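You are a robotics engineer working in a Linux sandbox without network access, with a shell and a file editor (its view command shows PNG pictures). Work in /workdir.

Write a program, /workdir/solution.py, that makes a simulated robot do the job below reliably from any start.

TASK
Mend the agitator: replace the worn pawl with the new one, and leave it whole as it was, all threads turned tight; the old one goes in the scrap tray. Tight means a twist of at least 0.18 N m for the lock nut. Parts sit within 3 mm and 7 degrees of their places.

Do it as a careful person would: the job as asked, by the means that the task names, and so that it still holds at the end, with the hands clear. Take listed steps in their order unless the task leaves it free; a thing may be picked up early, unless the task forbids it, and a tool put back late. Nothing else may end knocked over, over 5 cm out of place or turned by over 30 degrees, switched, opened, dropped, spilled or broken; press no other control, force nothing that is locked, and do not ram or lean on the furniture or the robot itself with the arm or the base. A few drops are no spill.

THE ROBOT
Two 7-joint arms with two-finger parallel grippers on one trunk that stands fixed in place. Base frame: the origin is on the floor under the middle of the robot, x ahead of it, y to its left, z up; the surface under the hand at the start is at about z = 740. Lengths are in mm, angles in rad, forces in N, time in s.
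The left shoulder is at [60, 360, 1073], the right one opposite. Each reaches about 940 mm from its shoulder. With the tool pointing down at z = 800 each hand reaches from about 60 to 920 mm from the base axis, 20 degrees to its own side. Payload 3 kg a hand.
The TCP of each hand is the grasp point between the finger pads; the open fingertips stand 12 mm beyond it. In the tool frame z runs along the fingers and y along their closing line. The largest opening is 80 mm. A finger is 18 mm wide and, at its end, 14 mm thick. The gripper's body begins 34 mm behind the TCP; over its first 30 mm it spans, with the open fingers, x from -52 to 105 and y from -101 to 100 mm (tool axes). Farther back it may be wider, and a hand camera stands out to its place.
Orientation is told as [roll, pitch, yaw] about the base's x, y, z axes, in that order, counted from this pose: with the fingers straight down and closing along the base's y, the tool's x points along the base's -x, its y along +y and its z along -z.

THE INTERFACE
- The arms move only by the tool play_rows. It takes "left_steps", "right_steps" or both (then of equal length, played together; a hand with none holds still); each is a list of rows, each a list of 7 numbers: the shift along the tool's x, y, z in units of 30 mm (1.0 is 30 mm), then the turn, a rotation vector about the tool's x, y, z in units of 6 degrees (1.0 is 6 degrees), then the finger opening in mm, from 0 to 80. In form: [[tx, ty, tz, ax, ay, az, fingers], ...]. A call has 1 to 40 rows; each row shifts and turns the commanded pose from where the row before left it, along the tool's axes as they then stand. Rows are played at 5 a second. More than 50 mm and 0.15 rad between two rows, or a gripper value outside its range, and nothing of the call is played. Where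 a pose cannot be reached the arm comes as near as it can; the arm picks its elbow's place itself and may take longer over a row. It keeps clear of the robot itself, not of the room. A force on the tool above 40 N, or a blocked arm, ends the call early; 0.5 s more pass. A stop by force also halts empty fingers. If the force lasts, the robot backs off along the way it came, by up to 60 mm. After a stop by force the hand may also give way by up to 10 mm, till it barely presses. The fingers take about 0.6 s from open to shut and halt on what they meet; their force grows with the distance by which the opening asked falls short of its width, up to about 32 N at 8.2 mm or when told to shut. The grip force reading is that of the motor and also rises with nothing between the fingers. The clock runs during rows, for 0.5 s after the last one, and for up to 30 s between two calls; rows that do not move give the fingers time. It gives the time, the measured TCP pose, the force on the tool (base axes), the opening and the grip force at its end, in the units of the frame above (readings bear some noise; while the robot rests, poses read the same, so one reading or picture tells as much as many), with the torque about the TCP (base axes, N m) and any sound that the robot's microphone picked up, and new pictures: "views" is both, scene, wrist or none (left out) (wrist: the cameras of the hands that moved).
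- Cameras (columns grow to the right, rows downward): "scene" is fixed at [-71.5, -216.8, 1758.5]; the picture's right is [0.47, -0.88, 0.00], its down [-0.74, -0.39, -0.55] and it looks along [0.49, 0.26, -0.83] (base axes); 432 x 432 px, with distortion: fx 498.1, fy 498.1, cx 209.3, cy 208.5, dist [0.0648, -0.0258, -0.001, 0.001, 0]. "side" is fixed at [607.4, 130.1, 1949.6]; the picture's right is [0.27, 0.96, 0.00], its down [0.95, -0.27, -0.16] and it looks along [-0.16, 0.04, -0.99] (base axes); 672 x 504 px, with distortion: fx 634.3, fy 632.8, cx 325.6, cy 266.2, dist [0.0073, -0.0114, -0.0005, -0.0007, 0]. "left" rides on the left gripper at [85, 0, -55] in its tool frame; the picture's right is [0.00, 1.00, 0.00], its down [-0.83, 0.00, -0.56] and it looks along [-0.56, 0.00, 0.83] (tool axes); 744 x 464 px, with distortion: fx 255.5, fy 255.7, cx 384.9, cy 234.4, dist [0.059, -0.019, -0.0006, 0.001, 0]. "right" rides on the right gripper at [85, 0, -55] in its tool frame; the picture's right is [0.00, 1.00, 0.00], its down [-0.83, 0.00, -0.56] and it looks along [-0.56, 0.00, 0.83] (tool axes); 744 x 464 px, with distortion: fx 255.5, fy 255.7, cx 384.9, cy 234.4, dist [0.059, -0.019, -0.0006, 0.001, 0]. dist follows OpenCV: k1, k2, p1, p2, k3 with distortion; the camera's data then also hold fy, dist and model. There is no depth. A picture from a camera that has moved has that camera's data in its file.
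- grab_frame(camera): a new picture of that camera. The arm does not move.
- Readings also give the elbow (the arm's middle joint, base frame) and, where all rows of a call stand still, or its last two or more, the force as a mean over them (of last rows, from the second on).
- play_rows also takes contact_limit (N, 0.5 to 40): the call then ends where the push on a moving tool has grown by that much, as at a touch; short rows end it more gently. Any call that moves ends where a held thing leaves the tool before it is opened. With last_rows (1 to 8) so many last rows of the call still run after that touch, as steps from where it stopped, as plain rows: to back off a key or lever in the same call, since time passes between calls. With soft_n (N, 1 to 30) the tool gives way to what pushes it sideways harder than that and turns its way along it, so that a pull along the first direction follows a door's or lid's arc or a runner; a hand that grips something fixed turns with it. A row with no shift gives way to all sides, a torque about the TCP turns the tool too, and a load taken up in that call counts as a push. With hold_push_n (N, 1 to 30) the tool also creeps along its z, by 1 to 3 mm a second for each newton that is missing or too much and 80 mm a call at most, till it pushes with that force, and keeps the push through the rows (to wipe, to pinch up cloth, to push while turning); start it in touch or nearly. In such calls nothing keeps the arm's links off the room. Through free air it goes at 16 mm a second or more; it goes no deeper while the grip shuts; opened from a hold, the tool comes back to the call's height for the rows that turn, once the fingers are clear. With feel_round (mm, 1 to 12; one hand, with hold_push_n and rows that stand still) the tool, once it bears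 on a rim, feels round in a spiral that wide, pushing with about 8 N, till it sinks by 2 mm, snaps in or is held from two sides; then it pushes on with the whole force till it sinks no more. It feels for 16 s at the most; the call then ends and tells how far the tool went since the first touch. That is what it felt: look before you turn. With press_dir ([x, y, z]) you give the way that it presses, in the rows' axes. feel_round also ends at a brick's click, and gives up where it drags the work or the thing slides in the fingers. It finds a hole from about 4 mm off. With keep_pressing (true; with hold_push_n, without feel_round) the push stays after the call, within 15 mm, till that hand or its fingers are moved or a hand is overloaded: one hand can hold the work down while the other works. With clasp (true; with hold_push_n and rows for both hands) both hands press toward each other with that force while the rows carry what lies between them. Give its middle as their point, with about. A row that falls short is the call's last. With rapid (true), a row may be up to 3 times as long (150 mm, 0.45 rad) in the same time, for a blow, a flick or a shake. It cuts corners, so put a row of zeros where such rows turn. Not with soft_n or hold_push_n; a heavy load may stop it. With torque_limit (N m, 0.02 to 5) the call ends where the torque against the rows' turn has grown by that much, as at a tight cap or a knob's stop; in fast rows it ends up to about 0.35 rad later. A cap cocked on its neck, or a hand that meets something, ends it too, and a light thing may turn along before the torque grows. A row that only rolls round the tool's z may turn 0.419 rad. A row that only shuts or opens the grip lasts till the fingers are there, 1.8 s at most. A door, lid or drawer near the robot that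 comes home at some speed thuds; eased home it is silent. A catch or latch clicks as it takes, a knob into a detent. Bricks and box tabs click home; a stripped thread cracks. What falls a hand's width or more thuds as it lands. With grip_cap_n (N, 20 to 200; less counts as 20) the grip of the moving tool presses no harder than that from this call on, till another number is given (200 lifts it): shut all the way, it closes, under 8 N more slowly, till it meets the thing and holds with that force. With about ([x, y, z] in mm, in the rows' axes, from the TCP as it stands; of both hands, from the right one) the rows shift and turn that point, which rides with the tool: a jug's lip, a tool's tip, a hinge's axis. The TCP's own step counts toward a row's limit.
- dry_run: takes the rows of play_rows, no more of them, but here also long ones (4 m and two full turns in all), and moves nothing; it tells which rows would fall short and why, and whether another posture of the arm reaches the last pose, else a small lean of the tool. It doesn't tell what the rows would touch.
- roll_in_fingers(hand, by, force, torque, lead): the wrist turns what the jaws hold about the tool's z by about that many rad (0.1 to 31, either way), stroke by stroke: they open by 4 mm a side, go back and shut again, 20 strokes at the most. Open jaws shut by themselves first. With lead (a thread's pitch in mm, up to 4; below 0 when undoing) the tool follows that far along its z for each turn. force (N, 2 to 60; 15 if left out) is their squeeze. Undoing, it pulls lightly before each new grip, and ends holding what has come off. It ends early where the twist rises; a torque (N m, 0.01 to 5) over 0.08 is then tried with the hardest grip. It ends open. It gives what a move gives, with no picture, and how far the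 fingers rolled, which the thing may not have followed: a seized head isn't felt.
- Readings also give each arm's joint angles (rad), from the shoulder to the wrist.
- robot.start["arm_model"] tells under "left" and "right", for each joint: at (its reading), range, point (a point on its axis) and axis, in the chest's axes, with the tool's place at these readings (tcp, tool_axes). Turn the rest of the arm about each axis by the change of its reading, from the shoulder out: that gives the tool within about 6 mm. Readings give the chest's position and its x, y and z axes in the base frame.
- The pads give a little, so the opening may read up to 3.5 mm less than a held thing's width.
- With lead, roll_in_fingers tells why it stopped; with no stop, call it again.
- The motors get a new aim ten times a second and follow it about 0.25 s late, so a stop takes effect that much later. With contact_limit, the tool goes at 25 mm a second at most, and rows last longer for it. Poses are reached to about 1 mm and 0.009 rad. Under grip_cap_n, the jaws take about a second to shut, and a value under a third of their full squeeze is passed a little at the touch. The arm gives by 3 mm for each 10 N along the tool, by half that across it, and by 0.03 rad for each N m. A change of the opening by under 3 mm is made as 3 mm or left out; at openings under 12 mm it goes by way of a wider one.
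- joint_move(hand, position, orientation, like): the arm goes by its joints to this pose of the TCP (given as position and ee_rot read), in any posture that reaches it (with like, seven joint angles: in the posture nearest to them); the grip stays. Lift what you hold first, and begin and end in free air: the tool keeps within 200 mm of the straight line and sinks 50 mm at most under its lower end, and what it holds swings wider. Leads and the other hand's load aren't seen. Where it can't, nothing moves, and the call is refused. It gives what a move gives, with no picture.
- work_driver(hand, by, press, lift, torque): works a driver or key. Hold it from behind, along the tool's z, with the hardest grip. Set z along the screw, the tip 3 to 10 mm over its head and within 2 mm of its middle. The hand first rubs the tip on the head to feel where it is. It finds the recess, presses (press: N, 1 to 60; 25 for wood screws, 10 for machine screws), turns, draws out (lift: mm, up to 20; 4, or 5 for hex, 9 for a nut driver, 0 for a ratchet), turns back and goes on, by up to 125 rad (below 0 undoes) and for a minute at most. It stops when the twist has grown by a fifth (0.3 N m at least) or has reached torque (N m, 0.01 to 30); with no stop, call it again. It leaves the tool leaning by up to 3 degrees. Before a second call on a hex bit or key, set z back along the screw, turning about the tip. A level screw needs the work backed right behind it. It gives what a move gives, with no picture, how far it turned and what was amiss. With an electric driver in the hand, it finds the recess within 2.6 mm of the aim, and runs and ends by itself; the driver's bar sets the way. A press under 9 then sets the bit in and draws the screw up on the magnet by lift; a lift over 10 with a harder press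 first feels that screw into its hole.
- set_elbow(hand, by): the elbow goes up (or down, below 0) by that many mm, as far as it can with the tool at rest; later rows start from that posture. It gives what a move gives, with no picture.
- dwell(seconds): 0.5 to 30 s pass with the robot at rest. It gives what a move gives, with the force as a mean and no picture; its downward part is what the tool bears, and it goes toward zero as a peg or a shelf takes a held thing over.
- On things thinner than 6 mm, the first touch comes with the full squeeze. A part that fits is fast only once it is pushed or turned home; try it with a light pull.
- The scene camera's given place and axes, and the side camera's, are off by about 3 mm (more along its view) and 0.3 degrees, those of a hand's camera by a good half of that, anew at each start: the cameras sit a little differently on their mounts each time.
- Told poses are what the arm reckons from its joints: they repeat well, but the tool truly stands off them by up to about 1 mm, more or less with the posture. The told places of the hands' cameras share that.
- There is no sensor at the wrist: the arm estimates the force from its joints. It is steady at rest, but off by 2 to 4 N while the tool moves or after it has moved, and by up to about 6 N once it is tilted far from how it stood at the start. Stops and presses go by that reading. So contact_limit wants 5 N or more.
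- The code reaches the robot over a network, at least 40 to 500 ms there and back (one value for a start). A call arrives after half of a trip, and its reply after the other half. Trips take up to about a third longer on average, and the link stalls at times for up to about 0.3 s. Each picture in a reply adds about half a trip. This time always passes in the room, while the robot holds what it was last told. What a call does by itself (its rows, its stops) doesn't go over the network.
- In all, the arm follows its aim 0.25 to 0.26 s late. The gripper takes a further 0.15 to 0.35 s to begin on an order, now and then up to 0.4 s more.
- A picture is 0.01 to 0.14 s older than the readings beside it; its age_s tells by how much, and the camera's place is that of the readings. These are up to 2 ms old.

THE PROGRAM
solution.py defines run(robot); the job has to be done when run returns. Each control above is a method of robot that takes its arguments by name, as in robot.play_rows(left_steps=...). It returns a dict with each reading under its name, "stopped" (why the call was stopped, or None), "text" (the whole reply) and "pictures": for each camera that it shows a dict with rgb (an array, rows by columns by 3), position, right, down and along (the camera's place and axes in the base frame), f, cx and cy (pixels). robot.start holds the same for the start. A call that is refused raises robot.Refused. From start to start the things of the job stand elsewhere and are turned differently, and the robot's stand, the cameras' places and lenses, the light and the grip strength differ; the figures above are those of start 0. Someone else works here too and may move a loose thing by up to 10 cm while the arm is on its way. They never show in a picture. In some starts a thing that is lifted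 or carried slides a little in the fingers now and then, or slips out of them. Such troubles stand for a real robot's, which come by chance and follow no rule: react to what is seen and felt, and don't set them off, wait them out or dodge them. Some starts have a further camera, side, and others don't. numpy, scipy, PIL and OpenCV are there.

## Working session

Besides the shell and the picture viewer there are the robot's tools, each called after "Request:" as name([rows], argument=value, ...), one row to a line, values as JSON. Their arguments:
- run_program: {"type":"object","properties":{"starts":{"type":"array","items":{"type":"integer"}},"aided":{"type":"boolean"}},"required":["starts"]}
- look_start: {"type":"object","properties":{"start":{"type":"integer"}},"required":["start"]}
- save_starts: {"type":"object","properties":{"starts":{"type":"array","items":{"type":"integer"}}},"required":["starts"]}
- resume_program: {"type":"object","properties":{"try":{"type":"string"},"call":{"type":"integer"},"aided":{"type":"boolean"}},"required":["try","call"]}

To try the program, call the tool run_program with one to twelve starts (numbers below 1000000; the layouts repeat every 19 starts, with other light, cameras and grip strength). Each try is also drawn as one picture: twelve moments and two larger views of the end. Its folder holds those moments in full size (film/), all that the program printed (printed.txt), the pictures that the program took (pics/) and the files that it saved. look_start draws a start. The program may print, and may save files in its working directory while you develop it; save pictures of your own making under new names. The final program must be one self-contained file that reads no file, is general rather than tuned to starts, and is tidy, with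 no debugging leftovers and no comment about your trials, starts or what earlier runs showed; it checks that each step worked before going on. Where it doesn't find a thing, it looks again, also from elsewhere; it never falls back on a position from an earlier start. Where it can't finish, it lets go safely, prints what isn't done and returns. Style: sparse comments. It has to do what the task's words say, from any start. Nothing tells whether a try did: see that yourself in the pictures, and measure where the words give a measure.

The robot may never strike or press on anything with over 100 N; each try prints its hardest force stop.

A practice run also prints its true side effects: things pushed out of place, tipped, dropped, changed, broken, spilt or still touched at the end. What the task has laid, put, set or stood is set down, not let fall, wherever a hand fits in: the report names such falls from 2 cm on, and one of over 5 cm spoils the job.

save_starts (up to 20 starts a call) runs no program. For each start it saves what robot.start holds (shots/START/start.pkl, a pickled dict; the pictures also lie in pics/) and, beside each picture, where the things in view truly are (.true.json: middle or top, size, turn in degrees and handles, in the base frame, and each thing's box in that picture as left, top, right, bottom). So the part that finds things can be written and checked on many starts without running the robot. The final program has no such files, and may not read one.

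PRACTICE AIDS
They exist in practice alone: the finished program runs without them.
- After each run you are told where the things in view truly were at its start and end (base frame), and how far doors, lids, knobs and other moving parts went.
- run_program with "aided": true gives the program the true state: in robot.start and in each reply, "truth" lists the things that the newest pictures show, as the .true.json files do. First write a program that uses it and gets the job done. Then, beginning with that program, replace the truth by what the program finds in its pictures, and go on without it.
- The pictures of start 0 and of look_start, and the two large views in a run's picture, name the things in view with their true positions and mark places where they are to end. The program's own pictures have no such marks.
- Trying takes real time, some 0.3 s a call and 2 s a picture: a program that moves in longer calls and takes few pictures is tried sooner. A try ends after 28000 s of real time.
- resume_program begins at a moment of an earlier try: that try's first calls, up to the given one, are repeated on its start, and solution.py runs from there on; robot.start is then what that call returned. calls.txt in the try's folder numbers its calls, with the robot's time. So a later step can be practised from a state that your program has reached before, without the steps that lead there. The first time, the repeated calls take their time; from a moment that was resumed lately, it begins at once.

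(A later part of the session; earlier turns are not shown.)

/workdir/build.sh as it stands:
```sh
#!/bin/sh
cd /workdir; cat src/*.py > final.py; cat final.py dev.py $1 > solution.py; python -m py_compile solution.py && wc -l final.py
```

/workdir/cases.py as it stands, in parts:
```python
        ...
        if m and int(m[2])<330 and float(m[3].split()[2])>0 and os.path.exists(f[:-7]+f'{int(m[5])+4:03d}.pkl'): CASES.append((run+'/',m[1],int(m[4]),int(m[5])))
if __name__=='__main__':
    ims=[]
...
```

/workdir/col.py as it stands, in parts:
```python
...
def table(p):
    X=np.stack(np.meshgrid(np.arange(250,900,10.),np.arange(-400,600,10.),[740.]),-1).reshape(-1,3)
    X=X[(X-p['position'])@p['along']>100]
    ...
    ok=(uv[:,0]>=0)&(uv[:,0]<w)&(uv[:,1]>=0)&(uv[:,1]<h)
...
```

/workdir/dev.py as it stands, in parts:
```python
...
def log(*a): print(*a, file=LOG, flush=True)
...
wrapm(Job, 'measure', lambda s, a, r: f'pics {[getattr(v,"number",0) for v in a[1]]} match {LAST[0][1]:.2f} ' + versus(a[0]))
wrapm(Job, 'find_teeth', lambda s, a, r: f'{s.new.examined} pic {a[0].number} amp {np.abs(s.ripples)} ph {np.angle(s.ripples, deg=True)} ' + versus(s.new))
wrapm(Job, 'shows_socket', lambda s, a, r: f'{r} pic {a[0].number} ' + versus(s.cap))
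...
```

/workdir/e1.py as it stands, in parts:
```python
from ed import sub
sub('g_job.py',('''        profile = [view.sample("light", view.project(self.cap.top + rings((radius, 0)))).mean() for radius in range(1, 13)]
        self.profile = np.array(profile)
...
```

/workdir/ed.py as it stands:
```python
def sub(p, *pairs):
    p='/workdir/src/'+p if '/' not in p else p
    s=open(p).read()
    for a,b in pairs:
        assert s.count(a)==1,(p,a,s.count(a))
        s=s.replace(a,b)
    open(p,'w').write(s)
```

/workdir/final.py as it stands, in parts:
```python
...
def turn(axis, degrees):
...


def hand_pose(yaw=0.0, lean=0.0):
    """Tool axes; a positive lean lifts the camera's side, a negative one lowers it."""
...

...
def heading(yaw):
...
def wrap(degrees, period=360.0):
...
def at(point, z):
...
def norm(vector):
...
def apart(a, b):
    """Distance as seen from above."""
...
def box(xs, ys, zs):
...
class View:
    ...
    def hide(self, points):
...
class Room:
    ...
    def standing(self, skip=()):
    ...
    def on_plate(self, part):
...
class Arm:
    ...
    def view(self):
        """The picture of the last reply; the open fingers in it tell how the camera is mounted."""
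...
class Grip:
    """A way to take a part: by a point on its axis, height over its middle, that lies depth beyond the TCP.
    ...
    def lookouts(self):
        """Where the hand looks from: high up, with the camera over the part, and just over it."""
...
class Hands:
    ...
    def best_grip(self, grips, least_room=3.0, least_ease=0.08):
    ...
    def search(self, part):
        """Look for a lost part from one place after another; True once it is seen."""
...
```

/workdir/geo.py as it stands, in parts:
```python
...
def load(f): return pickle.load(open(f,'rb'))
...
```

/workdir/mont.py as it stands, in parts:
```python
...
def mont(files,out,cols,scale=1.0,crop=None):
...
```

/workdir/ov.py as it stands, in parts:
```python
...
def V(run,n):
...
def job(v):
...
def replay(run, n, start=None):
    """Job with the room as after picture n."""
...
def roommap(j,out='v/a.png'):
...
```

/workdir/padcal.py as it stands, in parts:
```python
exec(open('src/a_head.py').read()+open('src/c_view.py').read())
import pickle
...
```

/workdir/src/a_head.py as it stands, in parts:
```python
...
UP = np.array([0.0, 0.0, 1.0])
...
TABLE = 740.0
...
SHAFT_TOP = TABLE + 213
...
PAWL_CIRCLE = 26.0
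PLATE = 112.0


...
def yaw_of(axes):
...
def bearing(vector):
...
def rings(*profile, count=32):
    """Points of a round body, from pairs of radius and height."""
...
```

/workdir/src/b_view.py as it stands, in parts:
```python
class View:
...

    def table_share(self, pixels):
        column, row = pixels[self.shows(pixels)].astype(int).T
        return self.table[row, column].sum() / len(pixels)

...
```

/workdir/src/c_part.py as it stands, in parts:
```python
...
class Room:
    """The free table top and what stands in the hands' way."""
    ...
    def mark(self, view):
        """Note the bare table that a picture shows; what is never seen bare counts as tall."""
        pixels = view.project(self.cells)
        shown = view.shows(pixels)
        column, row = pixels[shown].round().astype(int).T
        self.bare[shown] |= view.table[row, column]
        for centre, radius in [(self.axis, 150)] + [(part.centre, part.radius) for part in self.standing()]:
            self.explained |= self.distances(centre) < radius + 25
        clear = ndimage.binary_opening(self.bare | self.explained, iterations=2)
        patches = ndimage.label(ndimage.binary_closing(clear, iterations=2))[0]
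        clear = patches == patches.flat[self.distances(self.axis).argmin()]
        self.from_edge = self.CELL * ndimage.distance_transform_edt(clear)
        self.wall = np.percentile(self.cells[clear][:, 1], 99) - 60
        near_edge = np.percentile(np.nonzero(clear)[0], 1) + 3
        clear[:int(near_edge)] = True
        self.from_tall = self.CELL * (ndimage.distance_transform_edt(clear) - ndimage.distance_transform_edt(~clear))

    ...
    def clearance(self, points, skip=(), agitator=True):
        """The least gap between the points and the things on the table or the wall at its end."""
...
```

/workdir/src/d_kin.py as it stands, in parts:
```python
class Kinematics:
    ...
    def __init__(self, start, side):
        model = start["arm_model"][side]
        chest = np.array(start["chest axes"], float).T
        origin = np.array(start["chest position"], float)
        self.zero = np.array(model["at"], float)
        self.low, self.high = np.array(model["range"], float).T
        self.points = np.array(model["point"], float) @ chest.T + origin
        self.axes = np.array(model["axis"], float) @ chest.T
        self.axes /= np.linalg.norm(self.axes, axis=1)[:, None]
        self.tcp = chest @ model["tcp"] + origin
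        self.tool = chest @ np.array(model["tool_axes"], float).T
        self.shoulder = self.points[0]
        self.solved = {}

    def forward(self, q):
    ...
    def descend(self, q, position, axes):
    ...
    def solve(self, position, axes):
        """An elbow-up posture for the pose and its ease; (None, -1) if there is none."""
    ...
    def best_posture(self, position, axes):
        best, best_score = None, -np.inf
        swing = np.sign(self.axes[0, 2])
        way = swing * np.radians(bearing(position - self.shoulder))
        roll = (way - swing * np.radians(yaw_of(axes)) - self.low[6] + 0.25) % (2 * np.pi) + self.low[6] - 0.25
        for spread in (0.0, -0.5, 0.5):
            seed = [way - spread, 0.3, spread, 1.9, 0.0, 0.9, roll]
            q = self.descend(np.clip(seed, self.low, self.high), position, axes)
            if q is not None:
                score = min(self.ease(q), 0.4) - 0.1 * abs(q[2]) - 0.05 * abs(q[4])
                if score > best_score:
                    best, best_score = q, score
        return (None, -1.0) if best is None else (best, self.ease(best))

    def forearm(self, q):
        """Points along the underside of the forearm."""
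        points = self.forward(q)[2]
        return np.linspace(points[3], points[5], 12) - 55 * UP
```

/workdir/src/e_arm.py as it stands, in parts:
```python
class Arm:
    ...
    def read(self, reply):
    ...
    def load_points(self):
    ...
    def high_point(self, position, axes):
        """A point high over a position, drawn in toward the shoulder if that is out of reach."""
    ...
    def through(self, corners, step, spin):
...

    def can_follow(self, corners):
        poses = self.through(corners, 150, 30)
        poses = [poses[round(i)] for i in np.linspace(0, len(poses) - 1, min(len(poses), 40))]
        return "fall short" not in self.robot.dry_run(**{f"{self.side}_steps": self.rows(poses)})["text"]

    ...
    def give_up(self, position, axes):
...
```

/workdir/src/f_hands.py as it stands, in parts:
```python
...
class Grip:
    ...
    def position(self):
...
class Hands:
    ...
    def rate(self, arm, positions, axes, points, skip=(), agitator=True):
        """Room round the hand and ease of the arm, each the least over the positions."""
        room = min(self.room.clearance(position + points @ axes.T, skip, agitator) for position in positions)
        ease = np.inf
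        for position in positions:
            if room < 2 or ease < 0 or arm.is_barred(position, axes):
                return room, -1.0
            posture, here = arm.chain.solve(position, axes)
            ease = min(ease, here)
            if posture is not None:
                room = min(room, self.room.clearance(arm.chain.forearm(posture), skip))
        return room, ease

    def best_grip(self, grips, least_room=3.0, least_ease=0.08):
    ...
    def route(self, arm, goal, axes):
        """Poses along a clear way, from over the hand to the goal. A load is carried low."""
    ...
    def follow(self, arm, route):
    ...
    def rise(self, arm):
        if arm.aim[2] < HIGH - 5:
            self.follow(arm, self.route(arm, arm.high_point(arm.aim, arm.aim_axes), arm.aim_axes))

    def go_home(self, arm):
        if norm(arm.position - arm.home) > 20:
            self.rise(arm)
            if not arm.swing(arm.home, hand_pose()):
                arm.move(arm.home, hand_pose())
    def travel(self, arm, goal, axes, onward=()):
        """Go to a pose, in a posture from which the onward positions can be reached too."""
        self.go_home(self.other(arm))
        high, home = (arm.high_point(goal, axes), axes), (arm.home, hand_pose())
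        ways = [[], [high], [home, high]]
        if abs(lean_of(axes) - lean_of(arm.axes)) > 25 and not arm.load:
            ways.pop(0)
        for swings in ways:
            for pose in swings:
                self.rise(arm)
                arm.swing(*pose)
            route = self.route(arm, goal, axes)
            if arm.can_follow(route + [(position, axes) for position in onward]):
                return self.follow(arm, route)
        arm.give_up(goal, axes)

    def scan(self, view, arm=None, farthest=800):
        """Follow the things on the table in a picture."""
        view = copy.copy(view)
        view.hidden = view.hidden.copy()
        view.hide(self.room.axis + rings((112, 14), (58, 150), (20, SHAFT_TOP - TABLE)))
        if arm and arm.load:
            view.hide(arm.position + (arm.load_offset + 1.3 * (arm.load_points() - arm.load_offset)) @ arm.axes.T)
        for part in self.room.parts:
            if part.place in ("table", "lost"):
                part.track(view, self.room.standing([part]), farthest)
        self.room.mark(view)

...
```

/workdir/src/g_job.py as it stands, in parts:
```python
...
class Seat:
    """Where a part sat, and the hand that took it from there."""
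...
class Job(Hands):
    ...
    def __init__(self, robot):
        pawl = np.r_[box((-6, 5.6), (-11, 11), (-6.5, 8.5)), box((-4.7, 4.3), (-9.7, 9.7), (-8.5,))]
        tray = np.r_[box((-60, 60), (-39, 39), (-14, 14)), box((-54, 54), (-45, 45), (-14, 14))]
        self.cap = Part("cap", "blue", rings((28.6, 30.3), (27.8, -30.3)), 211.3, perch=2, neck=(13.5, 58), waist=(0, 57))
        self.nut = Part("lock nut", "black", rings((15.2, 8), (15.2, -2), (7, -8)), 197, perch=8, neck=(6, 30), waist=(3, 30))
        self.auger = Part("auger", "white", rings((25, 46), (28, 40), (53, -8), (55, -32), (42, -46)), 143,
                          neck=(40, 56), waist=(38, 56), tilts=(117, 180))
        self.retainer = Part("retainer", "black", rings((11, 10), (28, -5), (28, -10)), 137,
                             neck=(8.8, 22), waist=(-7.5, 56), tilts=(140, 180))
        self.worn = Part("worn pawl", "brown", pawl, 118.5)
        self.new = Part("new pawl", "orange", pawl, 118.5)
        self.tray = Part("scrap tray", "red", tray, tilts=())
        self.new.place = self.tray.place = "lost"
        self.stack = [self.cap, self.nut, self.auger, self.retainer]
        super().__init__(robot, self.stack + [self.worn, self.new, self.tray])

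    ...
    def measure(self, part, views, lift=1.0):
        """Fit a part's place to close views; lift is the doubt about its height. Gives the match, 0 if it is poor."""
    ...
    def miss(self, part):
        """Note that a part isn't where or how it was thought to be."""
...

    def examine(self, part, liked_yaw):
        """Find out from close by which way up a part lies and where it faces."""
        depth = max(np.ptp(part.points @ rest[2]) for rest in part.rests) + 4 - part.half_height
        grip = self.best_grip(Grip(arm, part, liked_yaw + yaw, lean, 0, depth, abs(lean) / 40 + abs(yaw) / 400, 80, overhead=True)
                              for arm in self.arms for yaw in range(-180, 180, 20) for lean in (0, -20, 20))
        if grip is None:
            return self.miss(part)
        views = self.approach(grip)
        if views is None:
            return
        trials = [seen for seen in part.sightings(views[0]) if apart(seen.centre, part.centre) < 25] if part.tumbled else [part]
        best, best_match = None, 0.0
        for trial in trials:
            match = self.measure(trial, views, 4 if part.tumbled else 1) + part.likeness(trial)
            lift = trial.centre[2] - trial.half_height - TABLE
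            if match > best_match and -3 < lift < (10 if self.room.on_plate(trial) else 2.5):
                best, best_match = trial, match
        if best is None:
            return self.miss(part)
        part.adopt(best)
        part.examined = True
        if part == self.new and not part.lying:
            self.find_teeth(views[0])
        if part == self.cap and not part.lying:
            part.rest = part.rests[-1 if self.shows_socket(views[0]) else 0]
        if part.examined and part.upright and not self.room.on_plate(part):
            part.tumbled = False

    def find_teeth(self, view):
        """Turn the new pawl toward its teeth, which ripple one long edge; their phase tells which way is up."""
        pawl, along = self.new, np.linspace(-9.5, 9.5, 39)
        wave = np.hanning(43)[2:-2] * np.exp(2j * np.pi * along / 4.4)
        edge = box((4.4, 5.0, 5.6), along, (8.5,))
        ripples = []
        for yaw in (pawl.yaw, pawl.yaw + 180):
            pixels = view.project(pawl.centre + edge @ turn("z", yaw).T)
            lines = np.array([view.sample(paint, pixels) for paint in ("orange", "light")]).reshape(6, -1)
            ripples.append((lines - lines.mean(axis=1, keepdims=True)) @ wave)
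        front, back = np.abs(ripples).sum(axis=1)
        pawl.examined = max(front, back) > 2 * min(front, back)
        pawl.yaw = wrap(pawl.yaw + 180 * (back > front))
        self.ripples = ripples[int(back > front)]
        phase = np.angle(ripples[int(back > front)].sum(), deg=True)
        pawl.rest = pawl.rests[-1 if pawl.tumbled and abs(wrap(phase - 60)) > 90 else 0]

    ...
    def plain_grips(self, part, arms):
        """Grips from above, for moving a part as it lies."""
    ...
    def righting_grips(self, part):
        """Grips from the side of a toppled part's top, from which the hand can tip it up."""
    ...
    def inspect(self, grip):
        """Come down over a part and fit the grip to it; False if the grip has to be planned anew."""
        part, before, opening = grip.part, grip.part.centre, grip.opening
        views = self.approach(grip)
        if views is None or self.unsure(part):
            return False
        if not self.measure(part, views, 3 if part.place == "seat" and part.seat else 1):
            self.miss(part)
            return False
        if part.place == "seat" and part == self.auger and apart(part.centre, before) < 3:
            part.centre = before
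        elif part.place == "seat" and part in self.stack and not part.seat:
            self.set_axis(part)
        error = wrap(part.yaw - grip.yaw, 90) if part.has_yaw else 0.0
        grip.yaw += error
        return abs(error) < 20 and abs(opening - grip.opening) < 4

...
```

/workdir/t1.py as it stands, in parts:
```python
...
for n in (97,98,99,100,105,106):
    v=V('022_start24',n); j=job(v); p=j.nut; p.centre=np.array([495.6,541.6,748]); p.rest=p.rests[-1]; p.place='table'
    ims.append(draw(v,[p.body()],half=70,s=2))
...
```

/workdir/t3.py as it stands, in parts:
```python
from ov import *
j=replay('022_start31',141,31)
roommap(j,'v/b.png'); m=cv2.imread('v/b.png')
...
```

View /workdir/v/a.png

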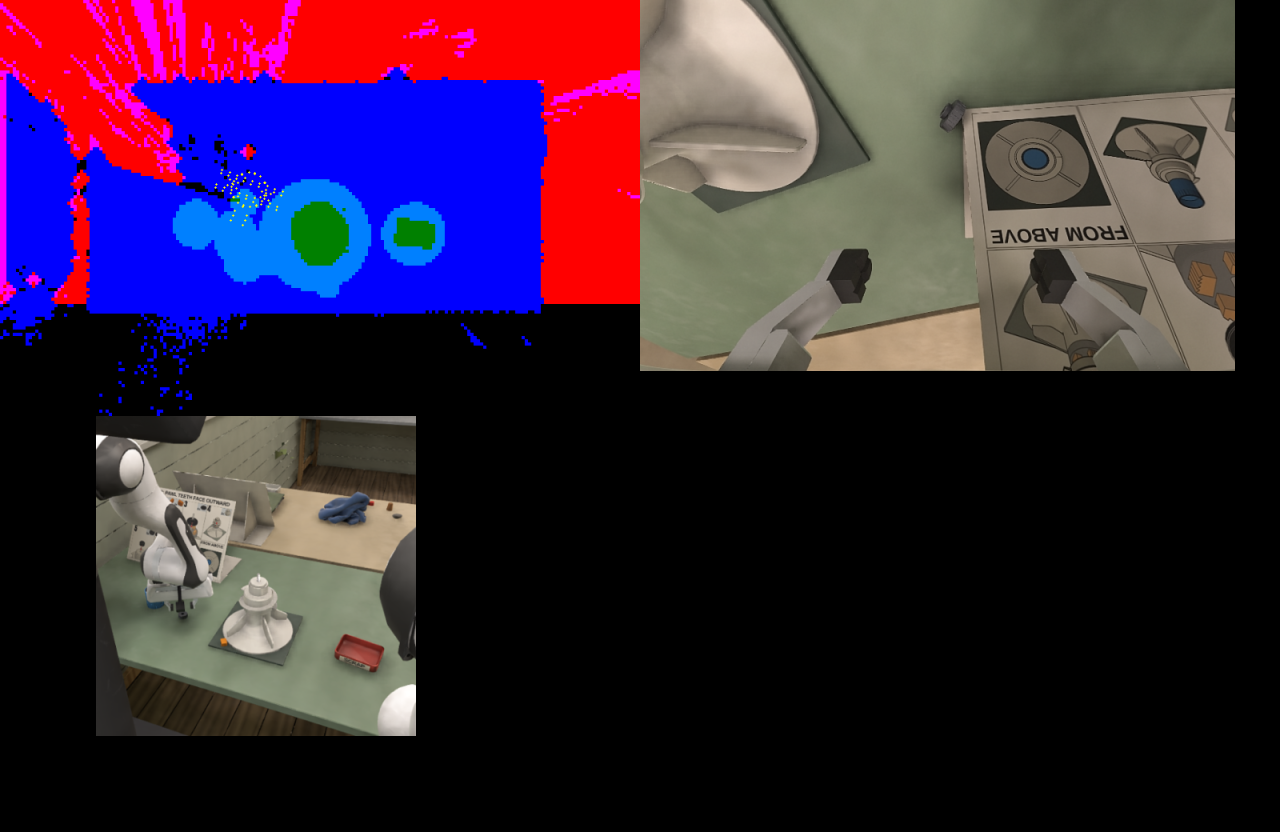

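```bash
cd /workdir && python - <<'E'
import json,glob
for t in json.load(open(glob.glob('shots/12/**/*scene*.true.json',recursive=True)[0])):
    if t['name'] in('leaflet',) or 'base' in t['name'] or 'plate' in t['name']: print(t)
E
cat > e2.py <<'E'
from ed import sub
sub('c_part.py',('''        self.bare[shown] |= view.table[row, column]
''','''        self.bare[shown] |= view.open_table()[row, column]
'''))
sub('b_view.py',('''    def table_share(self, pixels):''','''    def open_table(self):
        """The large patches of table colour, without the likes of it on other things."""
        solid = cv2.morphologyEx(self.table.astype(np.uint8), cv2.MORPH_OPEN, np.ones((5, 5), np.uint8))
        _, patches, stats, _ = cv2.connectedComponentsWithStats(solid, connectivity=4)
        return (solid > 0) & (stats[patches, cv2.CC_STAT_AREA] > 0.05 * solid.size)

    def table_share(self, pixels):'''))
E
python e2.py; ./build.sh
cat > mapchk.py <<'E'
from ov import *
ims=[]
for run,n in [('022_start31',141),('022_start35',140),('022_start24',130),('022_start32',138),('021_start0',60),('021_start8',30),('021_start10',60),('021_start14',60),('021_start3',12)]:
    st=int(run.split('start')[1]); j=replay(run,n,st)
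    roommap(j,'v/b.png'); m=cv2.imread('v/b.png'); t=V(run,n).d['truth']['leaflet']
    P=np.array(t[0])+box((-192,192),(-80,80),(0,))[[0,1,3,2]]@turn('z',t[1]).T
    i=(P[:,:2]-Room.CORNER)/10; cv2.polylines(m,[np.c_[(199.5-i[:,1])*4,(129.5-i[:,0])*4].astype(np.int32)],True,(255,255,255),1)
    ims.append(m[40:460,:700])
mont(ims,'v/a.png',3,.7)
E
python mapchk.py
```

```text
1544 final.pyTraceback (most recent call last):
  File "<stdin>", line 3, in <module>
TypeError: string indices must be integers, not 'str'
Traceback (most recent call last):
  File "/workdir/mapchk.py", line 4, in <module>
    st=int(run.split('start')[1]); j=replay(run,n,st)
                                     ~~~~~~^^^^^^^^^^
  File "/workdir/ov.py", line 30, in replay
    v=V(run,n); j=job(v)
  File "/workdir/ov.py", line 10, in V
    d=pickle.load(open((f'/workdir/runs/{run}' if os.path.isdir(f'/workdir/runs/{run}') else glob.glob(f'/workdir/runs/{run}*')[0])+f'/{n:03d}.pkl','rb')); a=FakeArm(d); v=a.view(); v.d=d; v.arm=a; v.rgb=a.reply['pictures'][a.side]['rgb']; return v
                  ~~~~^^^^^^^^^^^^^^^^^^^^^^^^^^^^^^^^^^^^^^^^^^^^^^^^^^^^^^^^^^^^^^^^^^^^^^^^^^^^^^^^^^^^^^^^^^^^^^^^^^^^^^^^^^^^^^^^^^^^^^^^^^^^^^^^^^^
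FileNotFoundError: [Errno 2] No such file or directory: '/workdir/runs/021_start0/060.pkl'
```

View /workdir/v/a.png

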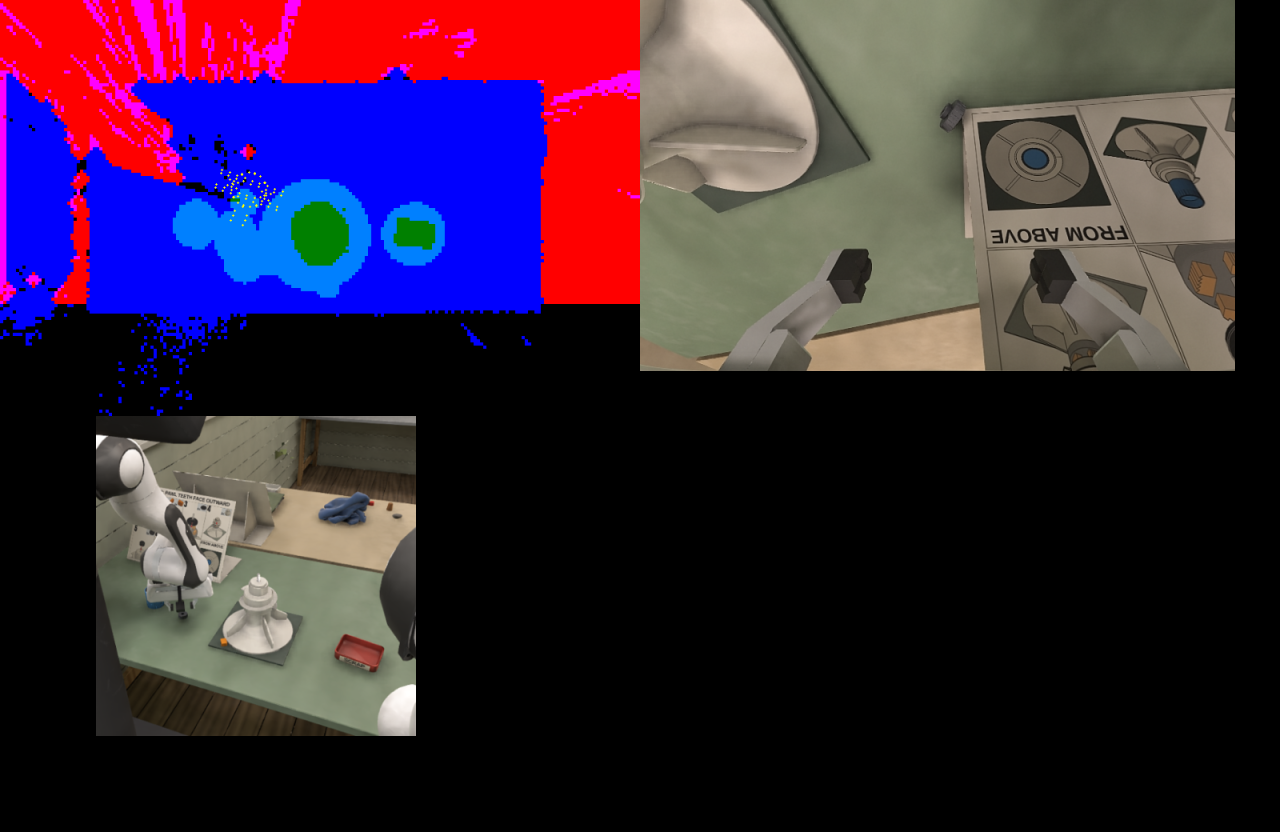

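```bash
cd /workdir && sed -i 's/,60)/,45)/g' mapchk.py && python mapchk.py; python - <<'E'
import json,glob
d=json.load(open(glob.glob('shots/12/**/*scene*.true.json',recursive=True)[0]))
for t in (d['things'] if 'things' in d else list(d.values())[-1]):
    if 'leaflet' in t['name'] or 'base' in t['name'] or 'plate' in t['name']: print(t)
E
```

```text
{'name': 'agitator base', 'centre': [560.0, 110.0, 847.0], 'size': [230.0, 230.0, 213.0], 'yaw': -90.0, 'tilt': 0, 'foot_top_z': [740.0, 953.0], 'box': [202, 174, 328, 259]}Traceback (most recent call last):
  File "/workdir/mapchk.py", line 4, in <module>
    st=int(run.split('start')[1]); j=replay(run,n,st)
                                     ~~~~~~^^^^^^^^^^
  File "/workdir/ov.py", line 30, in replay
    v=V(run,n); j=job(v)
  File "/workdir/ov.py", line 10, in V
    d=pickle.load(open((f'/workdir/runs/{run}' if os.path.isdir(f'/workdir/runs/{run}') else glob.glob(f'/workdir/runs/{run}*')[0])+f'/{n:03d}.pkl','rb')); a=FakeArm(d); v=a.view(); v.d=d; v.arm=a; v.rgb=a.reply['pictures'][a.side]['rgb']; return v
                  ~~~~^^^^^^^^^^^^^^^^^^^^^^^^^^^^^^^^^^^^^^^^^^^^^^^^^^^^^^^^^^^^^^^^^^^^^^^^^^^^^^^^^^^^^^^^^^^^^^^^^^^^^^^^^^^^^^^^^^^^^^^^^^^^^^^^^^^
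FileNotFoundError: [Errno 2] No such file or directory: '/workdir/runs/021_start8/030.pkl'
```

View /workdir/v/a.png

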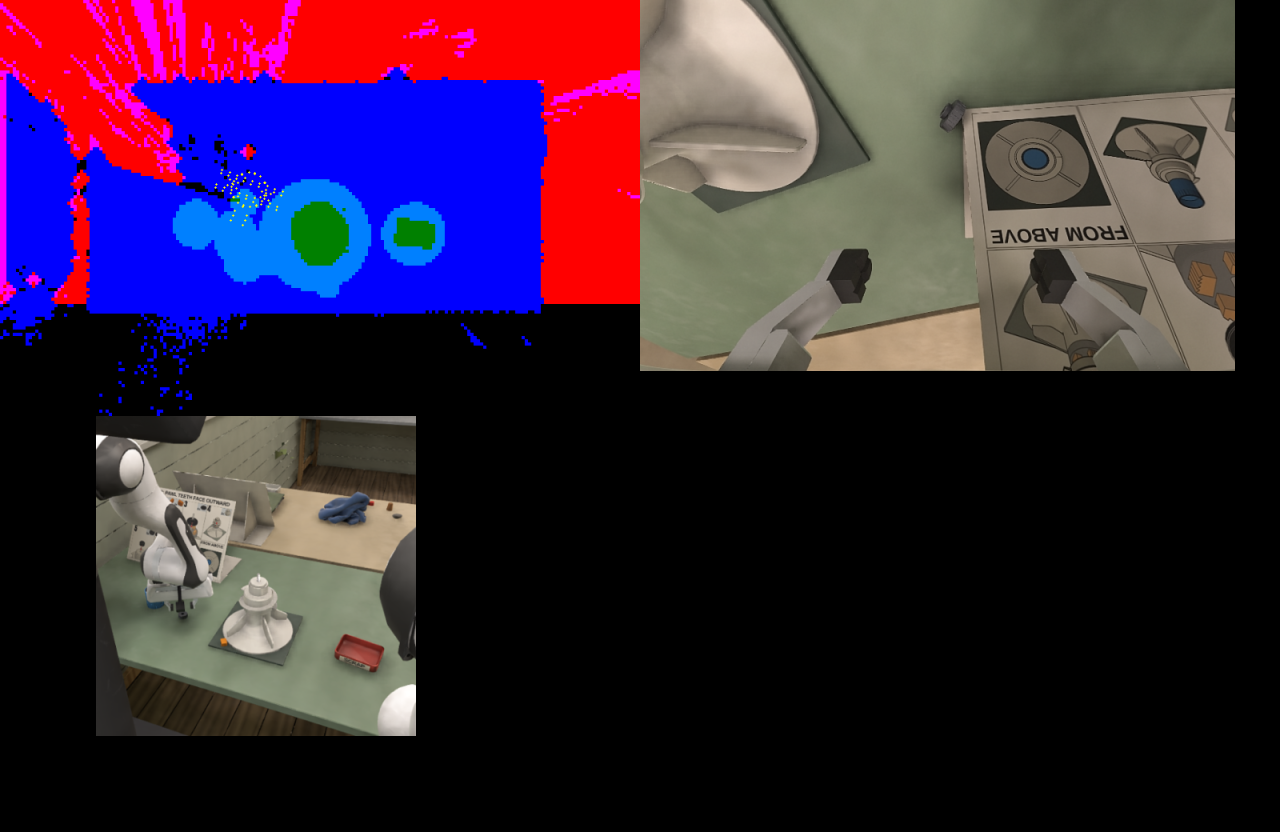

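```bash
cd /workdir && sed -i "s/('021_start8',30)/('021_start8',20)/" mapchk.py && python mapchk.py 2>&1 | tail -2 | cut -c1-200; grep -h -m1 -A8 leaflet shots/1[0-3]/pics/*side*.true.json | tr -d ' \n' | cut -c1-300
```

```text
(no output)
```

View /workdir/v/a.png

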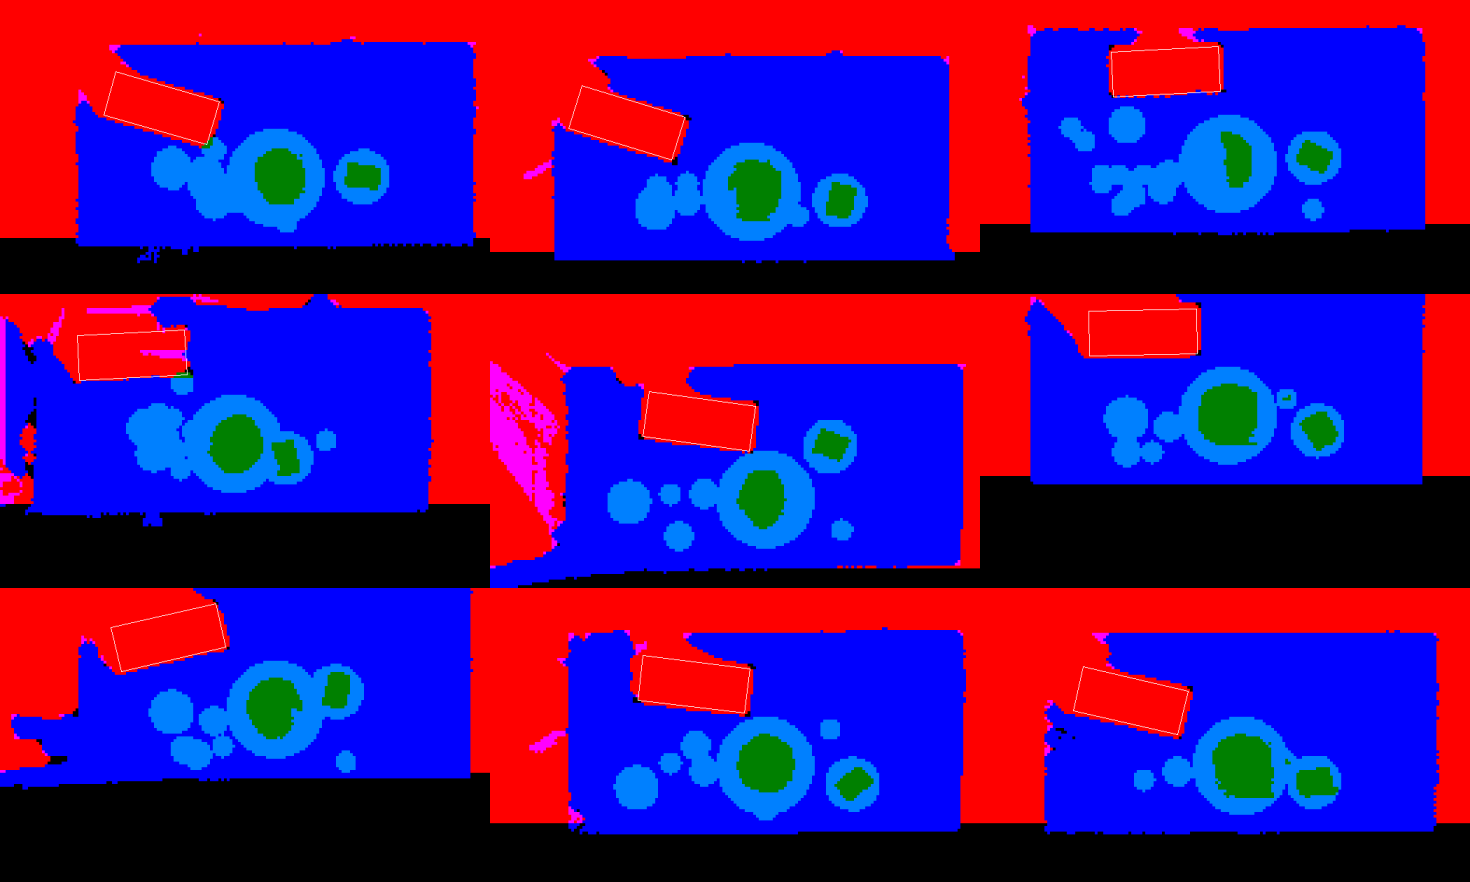

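```bash
cd /workdir && cat > e3.py <<'E'
from ed import sub
sub('a_head.py',('PLATE = 112.0\n','PLATE = 115.0\nFOREARM = 60.0\n'))
sub('c_part.py',('''        self.wall = np.percentile(self.cells[clear][:, 1], 99) - 60
''','''        self.wall = min(np.percentile(self.cells[clear][:, 1], 99), self.axis[1] + 700) - 50
'''))
sub('d_kin.py',('''        self.shoulder = self.points[0]
''','''        self.shoulder, self.mirror = self.points[0], -np.sign(self.axes[0, 2])
'''),('''        swing = np.sign(self.axes[0, 2])
        way = swing * np.radians(bearing(position - self.shoulder))
        roll = (way - swing * np.radians(yaw_of(axes)) - self.low[6] + 0.25) % (2 * np.pi) + self.low[6] - 0.25
''','''        way = -self.mirror * np.radians(bearing(position - self.shoulder))
        roll = (way + self.mirror * np.radians(yaw_of(axes)) - self.low[6] + 0.25) % (2 * np.pi) + self.low[6] - 0.25
'''),('''        """Points along the underside of the forearm."""
        points = self.forward(q)[2]
        return np.linspace(points[3], points[5], 12) - 55 * UP
''','''        """Middles of balls that cover the forearm, which bows to one side, and the wrist."""
        _, _, points, axes = self.forward(q)
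        back, aside, up = self.mirror * axes[4:]
        bow = np.array([[0, 0], [0, 75], [65, 75], [130, 70], [190, 35], [250, 0], [320, 0], [384, 0]])
        return np.r_[points[5] + bow @ [back, -aside], [points[6] + 107 * up]]
'''))
sub('e_arm.py',('''    def can_follow(self, corners):''','''    def postures(self, corners):
        """The joint angles that the arm is likely to pass through."""
        postures = [np.array(self.reply[f"{self.side}_joint angles"], float)]
        for pose in self.through(corners, 60, 20):
            posture = self.chain.descend(postures[-1], *pose)
            postures.append(postures[-1] if posture is None else posture)
        return postures

    def can_follow(self, corners):'''))
sub('f_hands.py',('''                room = min(room, self.room.clearance(arm.chain.forearm(posture), skip))
        return room, ease
''','''                room = min(room, self.forearm_room(arm, posture))
        return room, ease

    def forearm_room(self, arm, posture):
        return self.room.clearance(arm.chain.forearm(posture)) - FOREARM
'''),('''            self.follow(arm, self.route(arm, arm.high_point(arm.aim, arm.aim_axes), arm.aim_axes))
''','''            try:
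                self.follow(arm, self.route(arm, arm.high_point(arm.aim, arm.aim_axes), arm.aim_axes))
            except Unreachable:
                if arm.position[2] < SHAFT_TOP:
                    raise
'''),('''            if arm.can_follow(route + [(position, axes) for position in onward]):
                return self.follow(arm, route)
        arm.give_up(goal, axes)
''','''            if self.is_safe(arm, route + [(position, axes) for position in onward], bool(swings)):
                return self.follow(arm, route)
        arm.give_up(goal, axes)

    def is_safe(self, arm, corners, any_posture):
        """Whether the arm can pass through these poses with its forearm clear, and end in a good posture."""
        postures, good = arm.postures(corners), arm.chain.solve(*corners[-1])[0]
        if not any_posture and good is not None and np.abs(postures[-1] - good).max() > 1.3:
            return False
        now, *later = (self.forearm_room(arm, posture) for posture in postures)
        return min(later) > min(now - 2, 0) and arm.can_follow(corners)
'''),('''        view = copy.copy(view)
        view.hidden = view.hidden.copy()
        view.hide(self.room.axis + rings((112, 14), (58, 150), (20, SHAFT_TOP - TABLE)))
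        if arm and arm.load:
            view.hide(arm.position + (arm.load_offset + 1.3 * (arm.load_points() - arm.load_offset)) @ arm.axes.T)
''','''        view = copy.copy(view)
        view.hidden = view.hidden.copy()
        view.hide(self.room.axis + rings((80, 30), (58, 150), (20, SHAFT_TOP - TABLE)))
        if arm and arm.load:
            view.hide(arm.position + (arm.load_offset + 1.3 * (arm.load_points() - arm.load_offset)) @ arm.axes.T)
'''))
sub('g_job.py',('''for lean in (0, -20, 20))
        if grip is None:''','''for lean in (0, -20, 20, -33))
        if grip is None:'''),('''        if not self.measure(part, views, 3 if part.place == "seat" and part.seat else 1):
            self.miss(part)''','''        lift = 3 if part.place == "seat" and part.seat else 1
        if not (self.measure(part, views, lift) or part.examined and self.measure(part, views[:1], 0.1)):
            self.miss(part)'''))
E
python e3.py; ./build.sh
cat > t4.py <<'E'
from ov import *
import re
for run,pat in (('022_start31','TOSS new pawl'),('022_start35','TOSS new pawl')):
    L=open(f'runs/{run}/log.txt').read().split(pat)[1].split('GAVEUP')[0]
    ns=[int(x) for x in re.findall(r'    pic (\d+)',L)]; print(run,ns)
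    print('\n'.join(l[:170] for l in L.split('\n') if l.startswith('*'))[:1200])
E
python t4.py
```

```text
1570 final.py
022_start31 [14, 15, 16, 17, 18, 19, 20, 21, 22, 23]
* track scrap tray table [ 563.2 -194.7  754. ] yaw 80 tilt 0 ERR [2.2 0.3 0. ] 179 ttilt 0
* search DONE False ['new pawl'] t=178.5 (1.0cpu)
* recover DONE  ['new pawl'] t=178.5 (1.0cpu)
022_start35 [14, 15, 16, 17, 18, 19, 20, 21, 22, 23, 24, 25, 26]
* track new pawl table [398.6 215.4 745.6] yaw 230 tilt 90 ERR [-0.4 -5.6 -8.4] -135 ttilt 90
* search DONE True ['new pawl'] t=115.4 (0.3cpu)
* miss DONE  ['new pawl'] t=115.4 (0.0cpu)
* examine False tumbled True pic 15 new pawl lost [398.6 215.4 745.6] yaw 230 tilt 90 ERR [-0.4 -5.6 -8.4] -135 ttilt 90 (0.2cpu)
* track new pawl table [401.8 223.  745.6] yaw 230 tilt 90 ERR [ 2.8  2.  -8.4] -135 ttilt 90
* search DONE True ['new pawl'] t=128.4 (0.1cpu)
* miss DONE  ['new pawl'] t=128.4 (0.0cpu)
* examine False tumbled True pic 16 new pawl lost [401.8 223.  745.6] yaw 230 tilt 90 ERR [ 2.8  2.  -8.4] -135 ttilt 90 (0.2cpu)
* search DONE False ['new pawl'] t=218.5 (1.1cpu)
* recover DONE  ['new pawl'] t=218.5 (1.8cpu)
```

```bash
cd /workdir && cat > e4.py <<'E'
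from ed import sub
sub('g_job.py',('''    def examine(self, part, liked_yaw):
        """Find out from close by which way up a part lies and where it faces."""
        depth = max(np.ptp(part.points @ rest[2]) for rest in part.rests) + 4 - part.half_height
        grip = self.best_grip(Grip(arm, part, liked_yaw + yaw, lean, 0, depth, abs(lean) / 40 + abs(yaw) / 400, 80, overhead=True)
                              for arm in self.arms for yaw in range(-180, 180, 20) for lean in (0, -20, 20, -33))
        if grip is None:
''','''    def viewing_grip(self, part, liked_yaw):
        """A grip that stays short of the part however it lies, for the sake of its lookouts."""
        clear = max(np.ptp(part.points @ rest[2]) for rest in part.rests) + 4 - part.half_height
        for depth in clear + np.array([0, 40, 90]):
            grip = self.best_grip(
                Grip(arm, part, liked_yaw + yaw, lean, 0, depth, abs(lean) / 40 + abs(yaw) / 400, spare=80, overhead=True)
                for arm in self.arms for yaw in range(-180, 180, 20) for lean in (0, -20, 20, -33))
            if grip:
                return grip

    def examine(self, part, liked_yaw):
        """Find out from close by which way up a part lies and where it faces."""
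        grip = self.viewing_grip(part, liked_yaw)
        if grip is None:
'''))
E
python e4.py; ./build.sh
cat > cover.py <<'E'
from ov import *
from multiprocessing import Pool
import time
def one(a):
    run,n=a; st=int(run.split('start')[1]); j=replay(run,n,st); rng=np.random.default_rng(st); out=[]
    for p in j.stack: p.seat=Seat(at(j.room.axis,p.level),0,j.left,hand_pose())
    for k in range(40):
        p=[j.new,j.nut,j.retainer,j.cap][k%4]; old=p.place,p.centre,p.yaw,p.rest
        r=rng.choice([rng.uniform(109+p.radius*.7,150),rng.uniform(150,320)]); b=rng.uniform(-180,180); spot=j.room.axis+r*heading(b)
        p.rest=p.rests[rng.integers(len(p.rests))]; p.yaw=rng.uniform(-180,180); p.place='table'; p.centre=at(spot,TABLE+p.half_height)
        i=((spot[:2]-Room.CORNER)/10).round().astype(int)
        if j.room.from_edge[i[0],i[1]]>p.radius and all(apart(o.centre,spot)>o.radius+p.radius for o in j.room.standing([p]) if o.place=='table'):
            if j.room.on_plate(p): p.centre[2]+=7
            t=time.process_time(); v=j.viewing_grip(p,0); g=j.best_grip(j.righting_grips(p)) or j.best_grip(j.plain_grips(p,j.arms))
            out.append((p.name,r<150,v is not None,g is not None,time.process_time()-t,round(r),round(b),round(np.degrees(np.arccos(p.rest[2,2]))),st))
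        p.place,p.centre,p.yaw,p.rest=old
    return out
if __name__=='__main__':
    R=sum(Pool(os.cpu_count()).map(one,[(f'021_start{s}',20) for s in (0,1,2,3,7,8,9,10,13,14,16,18)]),[])
    for name in ('new pawl','lock nut','retainer','cap'):
        for near in (True,False):
            x=[r for r in R if r[0]==name and r[1]==near]
            print(name,near,len(x),'view %.2f grip %.2f cpu %.1f'%(np.mean([r[2] for r in x]),np.mean([r[3] for r in x]),max(r[4] for r in x)),[r[5:] for r in x if not r[3]][:9])
E
nproc; time python cover.py
```

```text
1578 final.py
2
new pawl True 54 view 0.98 grip 0.43 cpu 6.3 [(119, 53, 90, 0), (142, 103, 90, 0), (134, 162, 0, 1), (130, 70, 90, 1), (147, -1, 90, 2), (119, 102, 180, 2), (132, -77, 90, 2), (121, -41, 90, 2), (121, 62, 180, 2)]
new pawl False 51 view 0.94 grip 0.65 cpu 15.4 [(184, 29, 0, 0), (192, 61, 0, 0), (223, 48, 180, 1), (262, 9, 90, 7), (286, 8, 180, 7), (161, -35, 90, 8), (176, -3, 90, 8), (242, 33, 90, 9), (310, -4, 180, 9)]
lock nut True 53 view 0.96 grip 0.53 cpu 5.9 [(132, 18, 90, 1), (122, -45, 0, 1), (145, -4, 90, 2), (127, -58, 0, 3), (146, 107, 180, 7), (142, 3, 90, 7), (139, -32, 90, 7), (148, 7, 90, 7), (134, -70, 90, 7)]
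lock nut False 44 view 0.93 grip 0.66 cpu 16.4 [(187, 110, 90, 1), (200, 9, 180, 1), (290, 105, 90, 2), (186, 74, 90, 3), (217, 42, 90, 8), (277, -18, 0, 8), (205, 35, 0, 9), (244, -95, 90, 9), (248, 48, 90, 10)]
retainer True 45 view 1.00 grip 0.51 cpu 4.6 [(129, 55, 0, 0), (140, 100, 140, 1), (132, -28, 180, 1), (146, 94, 140, 1), (130, 61, 140, 2), (149, -50, 140, 2), (137, 31, 140, 3), (143, 61, 140, 3), (148, -55, 140, 3)]
retainer False 49 view 0.94 grip 0.69 cpu 19.7 [(284, 109, 0, 1), (211, -43, 140, 1), (176, 61, 140, 2), (309, 27, 180, 2), (165, 155, 140, 3), (299, 17, 140, 7), (276, 100, 140, 8), (260, -27, 180, 8), (171, 55, 140, 9)]
cap True 51 view 0.98 grip 0.75 cpu 8.8 [(133, -72, 90, 0), (138, -43, 90, 1), (132, 59, 90, 1), (140, 170, 90, 1), (135, 41, 90, 3), (141, 61, 0, 3), (132, 172, 90, 7), (138, 8, 90, 7), (138, 38, 90, 8)]
cap False 44 view 0.91 grip 0.75 cpu 18.1 [(157, -15, 90, 1), (271, 18, 0, 2), (230, 46, 90, 2), (311, 25, 180, 7), (165, -15, 90, 8), (285, 4, 90, 9), (228, 28, 180, 10), (304, -46, 0, 10), (316, -49, 180, 10)]
real	7m1.852s
user	12m38.153s
sys	0m0.868s
```

```bash
cd /workdir && cat > slips.py <<'E'
import glob,re,sys,numpy as np
for f in sorted(sum([glob.glob(f'runs/{r}*/log.txt') for r in sys.argv[1:]],[])):
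    L=open(f).read().split('\n'); A=None; tg=0; pg=None
    for i,l in enumerate(L):
        m=re.search(r'truth agitator base \[(.*?)\]',l)
        if m and A is None: A=np.array(eval(m[1]))*[1,1,0]+[0,0,740]
        m=re.match(r'  #\d+ (\d+)s \w \w+ \[(.*?)\]',l)
        if m: t=int(m[1]); p=np.array(m[2].split(),float)
        if l.startswith('* close_on True'): tg=t; pg=p
        if l.startswith('  #') and 'left the tool' in l:
            nm=next((re.search(r'Dropped the (.*) slipped',x)[1] for x in L[i:i+6] if 'Dropped the' in x),'?')
            key={'cap':'softener cap','auger':'agitator auger','retainer':'pawl retainer'}.get(nm,nm)
            ts=[re.search(r'\[(.*?)\] \S+ (\d+)',x) for x in L[i:i+70] if x.startswith('      truth '+key)]
            land=f'{(np.array(eval(ts[0][1]))-A).round().astype(int)} t{ts[0][2]}' if ts else ''
            print(f[5:-8],nm,'at',(p-A).round().astype(int),f'{t-tg}s after, from',(pg-A).round().astype(int) if pg is not None else '','->',land)
E
python slips.py 019 020 021 022 | cut -c1-140; ls runs | cut -c1-3 | uniq -c | tr '\n' ' '
```

```text
019_start1 auger at [  0   1 243] 4s after, from [  0   1 182] -> 
019_start8 auger at [-48 214 250] 11s after, from [  0   0 183] -> [-49 174  46] t0
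021_start1 auger at [-59 373 123] 2s after, from [-60 380  86] -> [-48 387  46] t0
021_start3 auger at [-39 392 117] 2s after, from [-50 501  85] -> [-51 465  46] t0
021_start7 new pawl at [-86  51 135] 4s after, from [-180  231   22] -> [-208   99    6] t90
022_start25 new pawl at [-26 -86 229] 5s after, from [ -29 -154   22] -> [ -12 -242    6] t90
022_start25 cap at [-27 205  71] 3s after, from [-26 205  37] -> [-39 191  28] t90
022_start25 cap at [-26 439  71] 3s after, from [-25 438  39] -> [-32 446  28] t90
022_start25 cap at [-45 460  80] 5s after, from [-47 463  39] -> [-56 468  30] t0
022_start27 cap at [-67 338  75] 4s after, from [-50 332  39] -> [-84 374  29] t90
022_start27 lock nut at [-40 210 104] 198s after, from [  0   0 202] -> [ 24 128   9] t9
022_start34 new pawl at [ 30 451  25] 8s after, from [ 82 491  14] -> [ 37 446   6] t90
022_start34 new pawl at [-36 233  46] 10s after, from [-126  210   17] -> [-50 218   9] t180
      1 002       1 003       1 004       1 005       1 006       8 007       1 008       1 009       1 011       1 012       1 013       2 014       1 015       1 016       1 017       4 018      12 019      12 020      12 021      12 022 
```

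```bash
cd /workdir && cat > teeth2.py <<'E'
from ov import *
import re
res={0:[],180:[]}
for f in sorted(glob.glob('runs/02[12]_*/log.txt')):
    run=f.split('/')[1]
    for l in open(f):
        m=re.match(r'\* find_teeth \w+ pic (\d+) .*new pawl table \[(.*?)\] yaw (\S+) tilt (\d+) ERR \[(.*?)\] \S+ ttilt (\d+)',l)
        if not m: continue
        v=V(run,int(m[1])); j=job(v); p=j.new; p.place='table'; p.centre=np.array(m[2].split(),float); p.yaw=float(m[3]); p.tumbled=True
        tt=0 if int(m[6])<90 else 180
        if norm(np.array(m[5].split(),float))>20: tt=int(m[4])
        p.rest=p.rests[0]; j.find_teeth(v); a=np.angle(j.ripples.sum(),deg=True)
        p.rest=p.rests[0]; p.centre[2]=748.5; p.yaw=float(m[3]); j.measure(p,[v],0.01); j.find_teeth(v); b=np.angle(j.ripples.sum(),deg=True); b2=np.angle(j.ripples[[1,4]].sum(),deg=True)
        res[tt].append((a,b,b2,np.abs(j.ripples).sum()))
for k in res:
    a=np.array(res[k]); print(k,len(a)); print(np.percentile(a,[0,10,50,90,100],axis=0).round().T)
E
python teeth2.py
```

```text
0 41
[[ 14.  38.  67.  86. 104.]
 [ 37.  46.  63.  92. 100.]
 [ 32.  46.  61.  87.  97.]
 [  7.  10.  12.  17.  23.]]
180 5
[[ -99.  -94.  -82.  -21.   -5.]
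 [-112. -111.  -84.  -26.  -18.]
 [-111. -106.  -89.  -28.  -22.]
 [   8.    9.   10.   14.   16.]]
```

```bash
cd /workdir && cat > e5.py <<'E'
from ed import sub
sub('g_job.py',('''        pawl, along = self.new, np.linspace(-9.5, 9.5, 39)
''','''        pawl, along = self.new, np.linspace(-9.5, 9.5, 39)
        self.measure(pawl, [view], 0.01)
'''),('''        self.ripples = ripples[int(back > front)]
''',''),('abs(wrap(phase - 60)) > 90','abs(wrap(phase + 80)) < 90'))
E
python e5.py; python - <<'E'
s=open('/workdir/dev.py').read()
s=s.replace(" amp {np.abs(s.ripples)} ph {np.angle(s.ripples, deg=True)} "," ")
open('/workdir/dev.py','w').write(s)
E
./build.sh; cat > nom.py <<'E'
import glob,re,sys
for f in sorted(sum([glob.glob(f'runs/{r}*/log.txt') for r in sys.argv[1:]],[])):
    T=open(f).read(); L=T.split('\n')
    n=[int(x) for x in re.findall(r'  #(\d+) ',T)][-1]
    ev=[re.sub(r' the (left|right) hand could not get to','',l[3:])[:60] for l in L if l.startswith('!!')]
    ev=[e for i,e in enumerate(ev) if i==0 or e.split(' ',1)[1]!=ev[i-1].split(' ',1)[1]]
    print(f[5:-8],n,'sw',T.count(' join '),'miss',T.count('* miss'),'feel',T.count('feel_round'),'force',T.count('passed its limit')+T.count('blocked'),'reloc',T.count('* relocate'),*ev[:5],sep=' ')
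E
```

```text
1578 final.py
```

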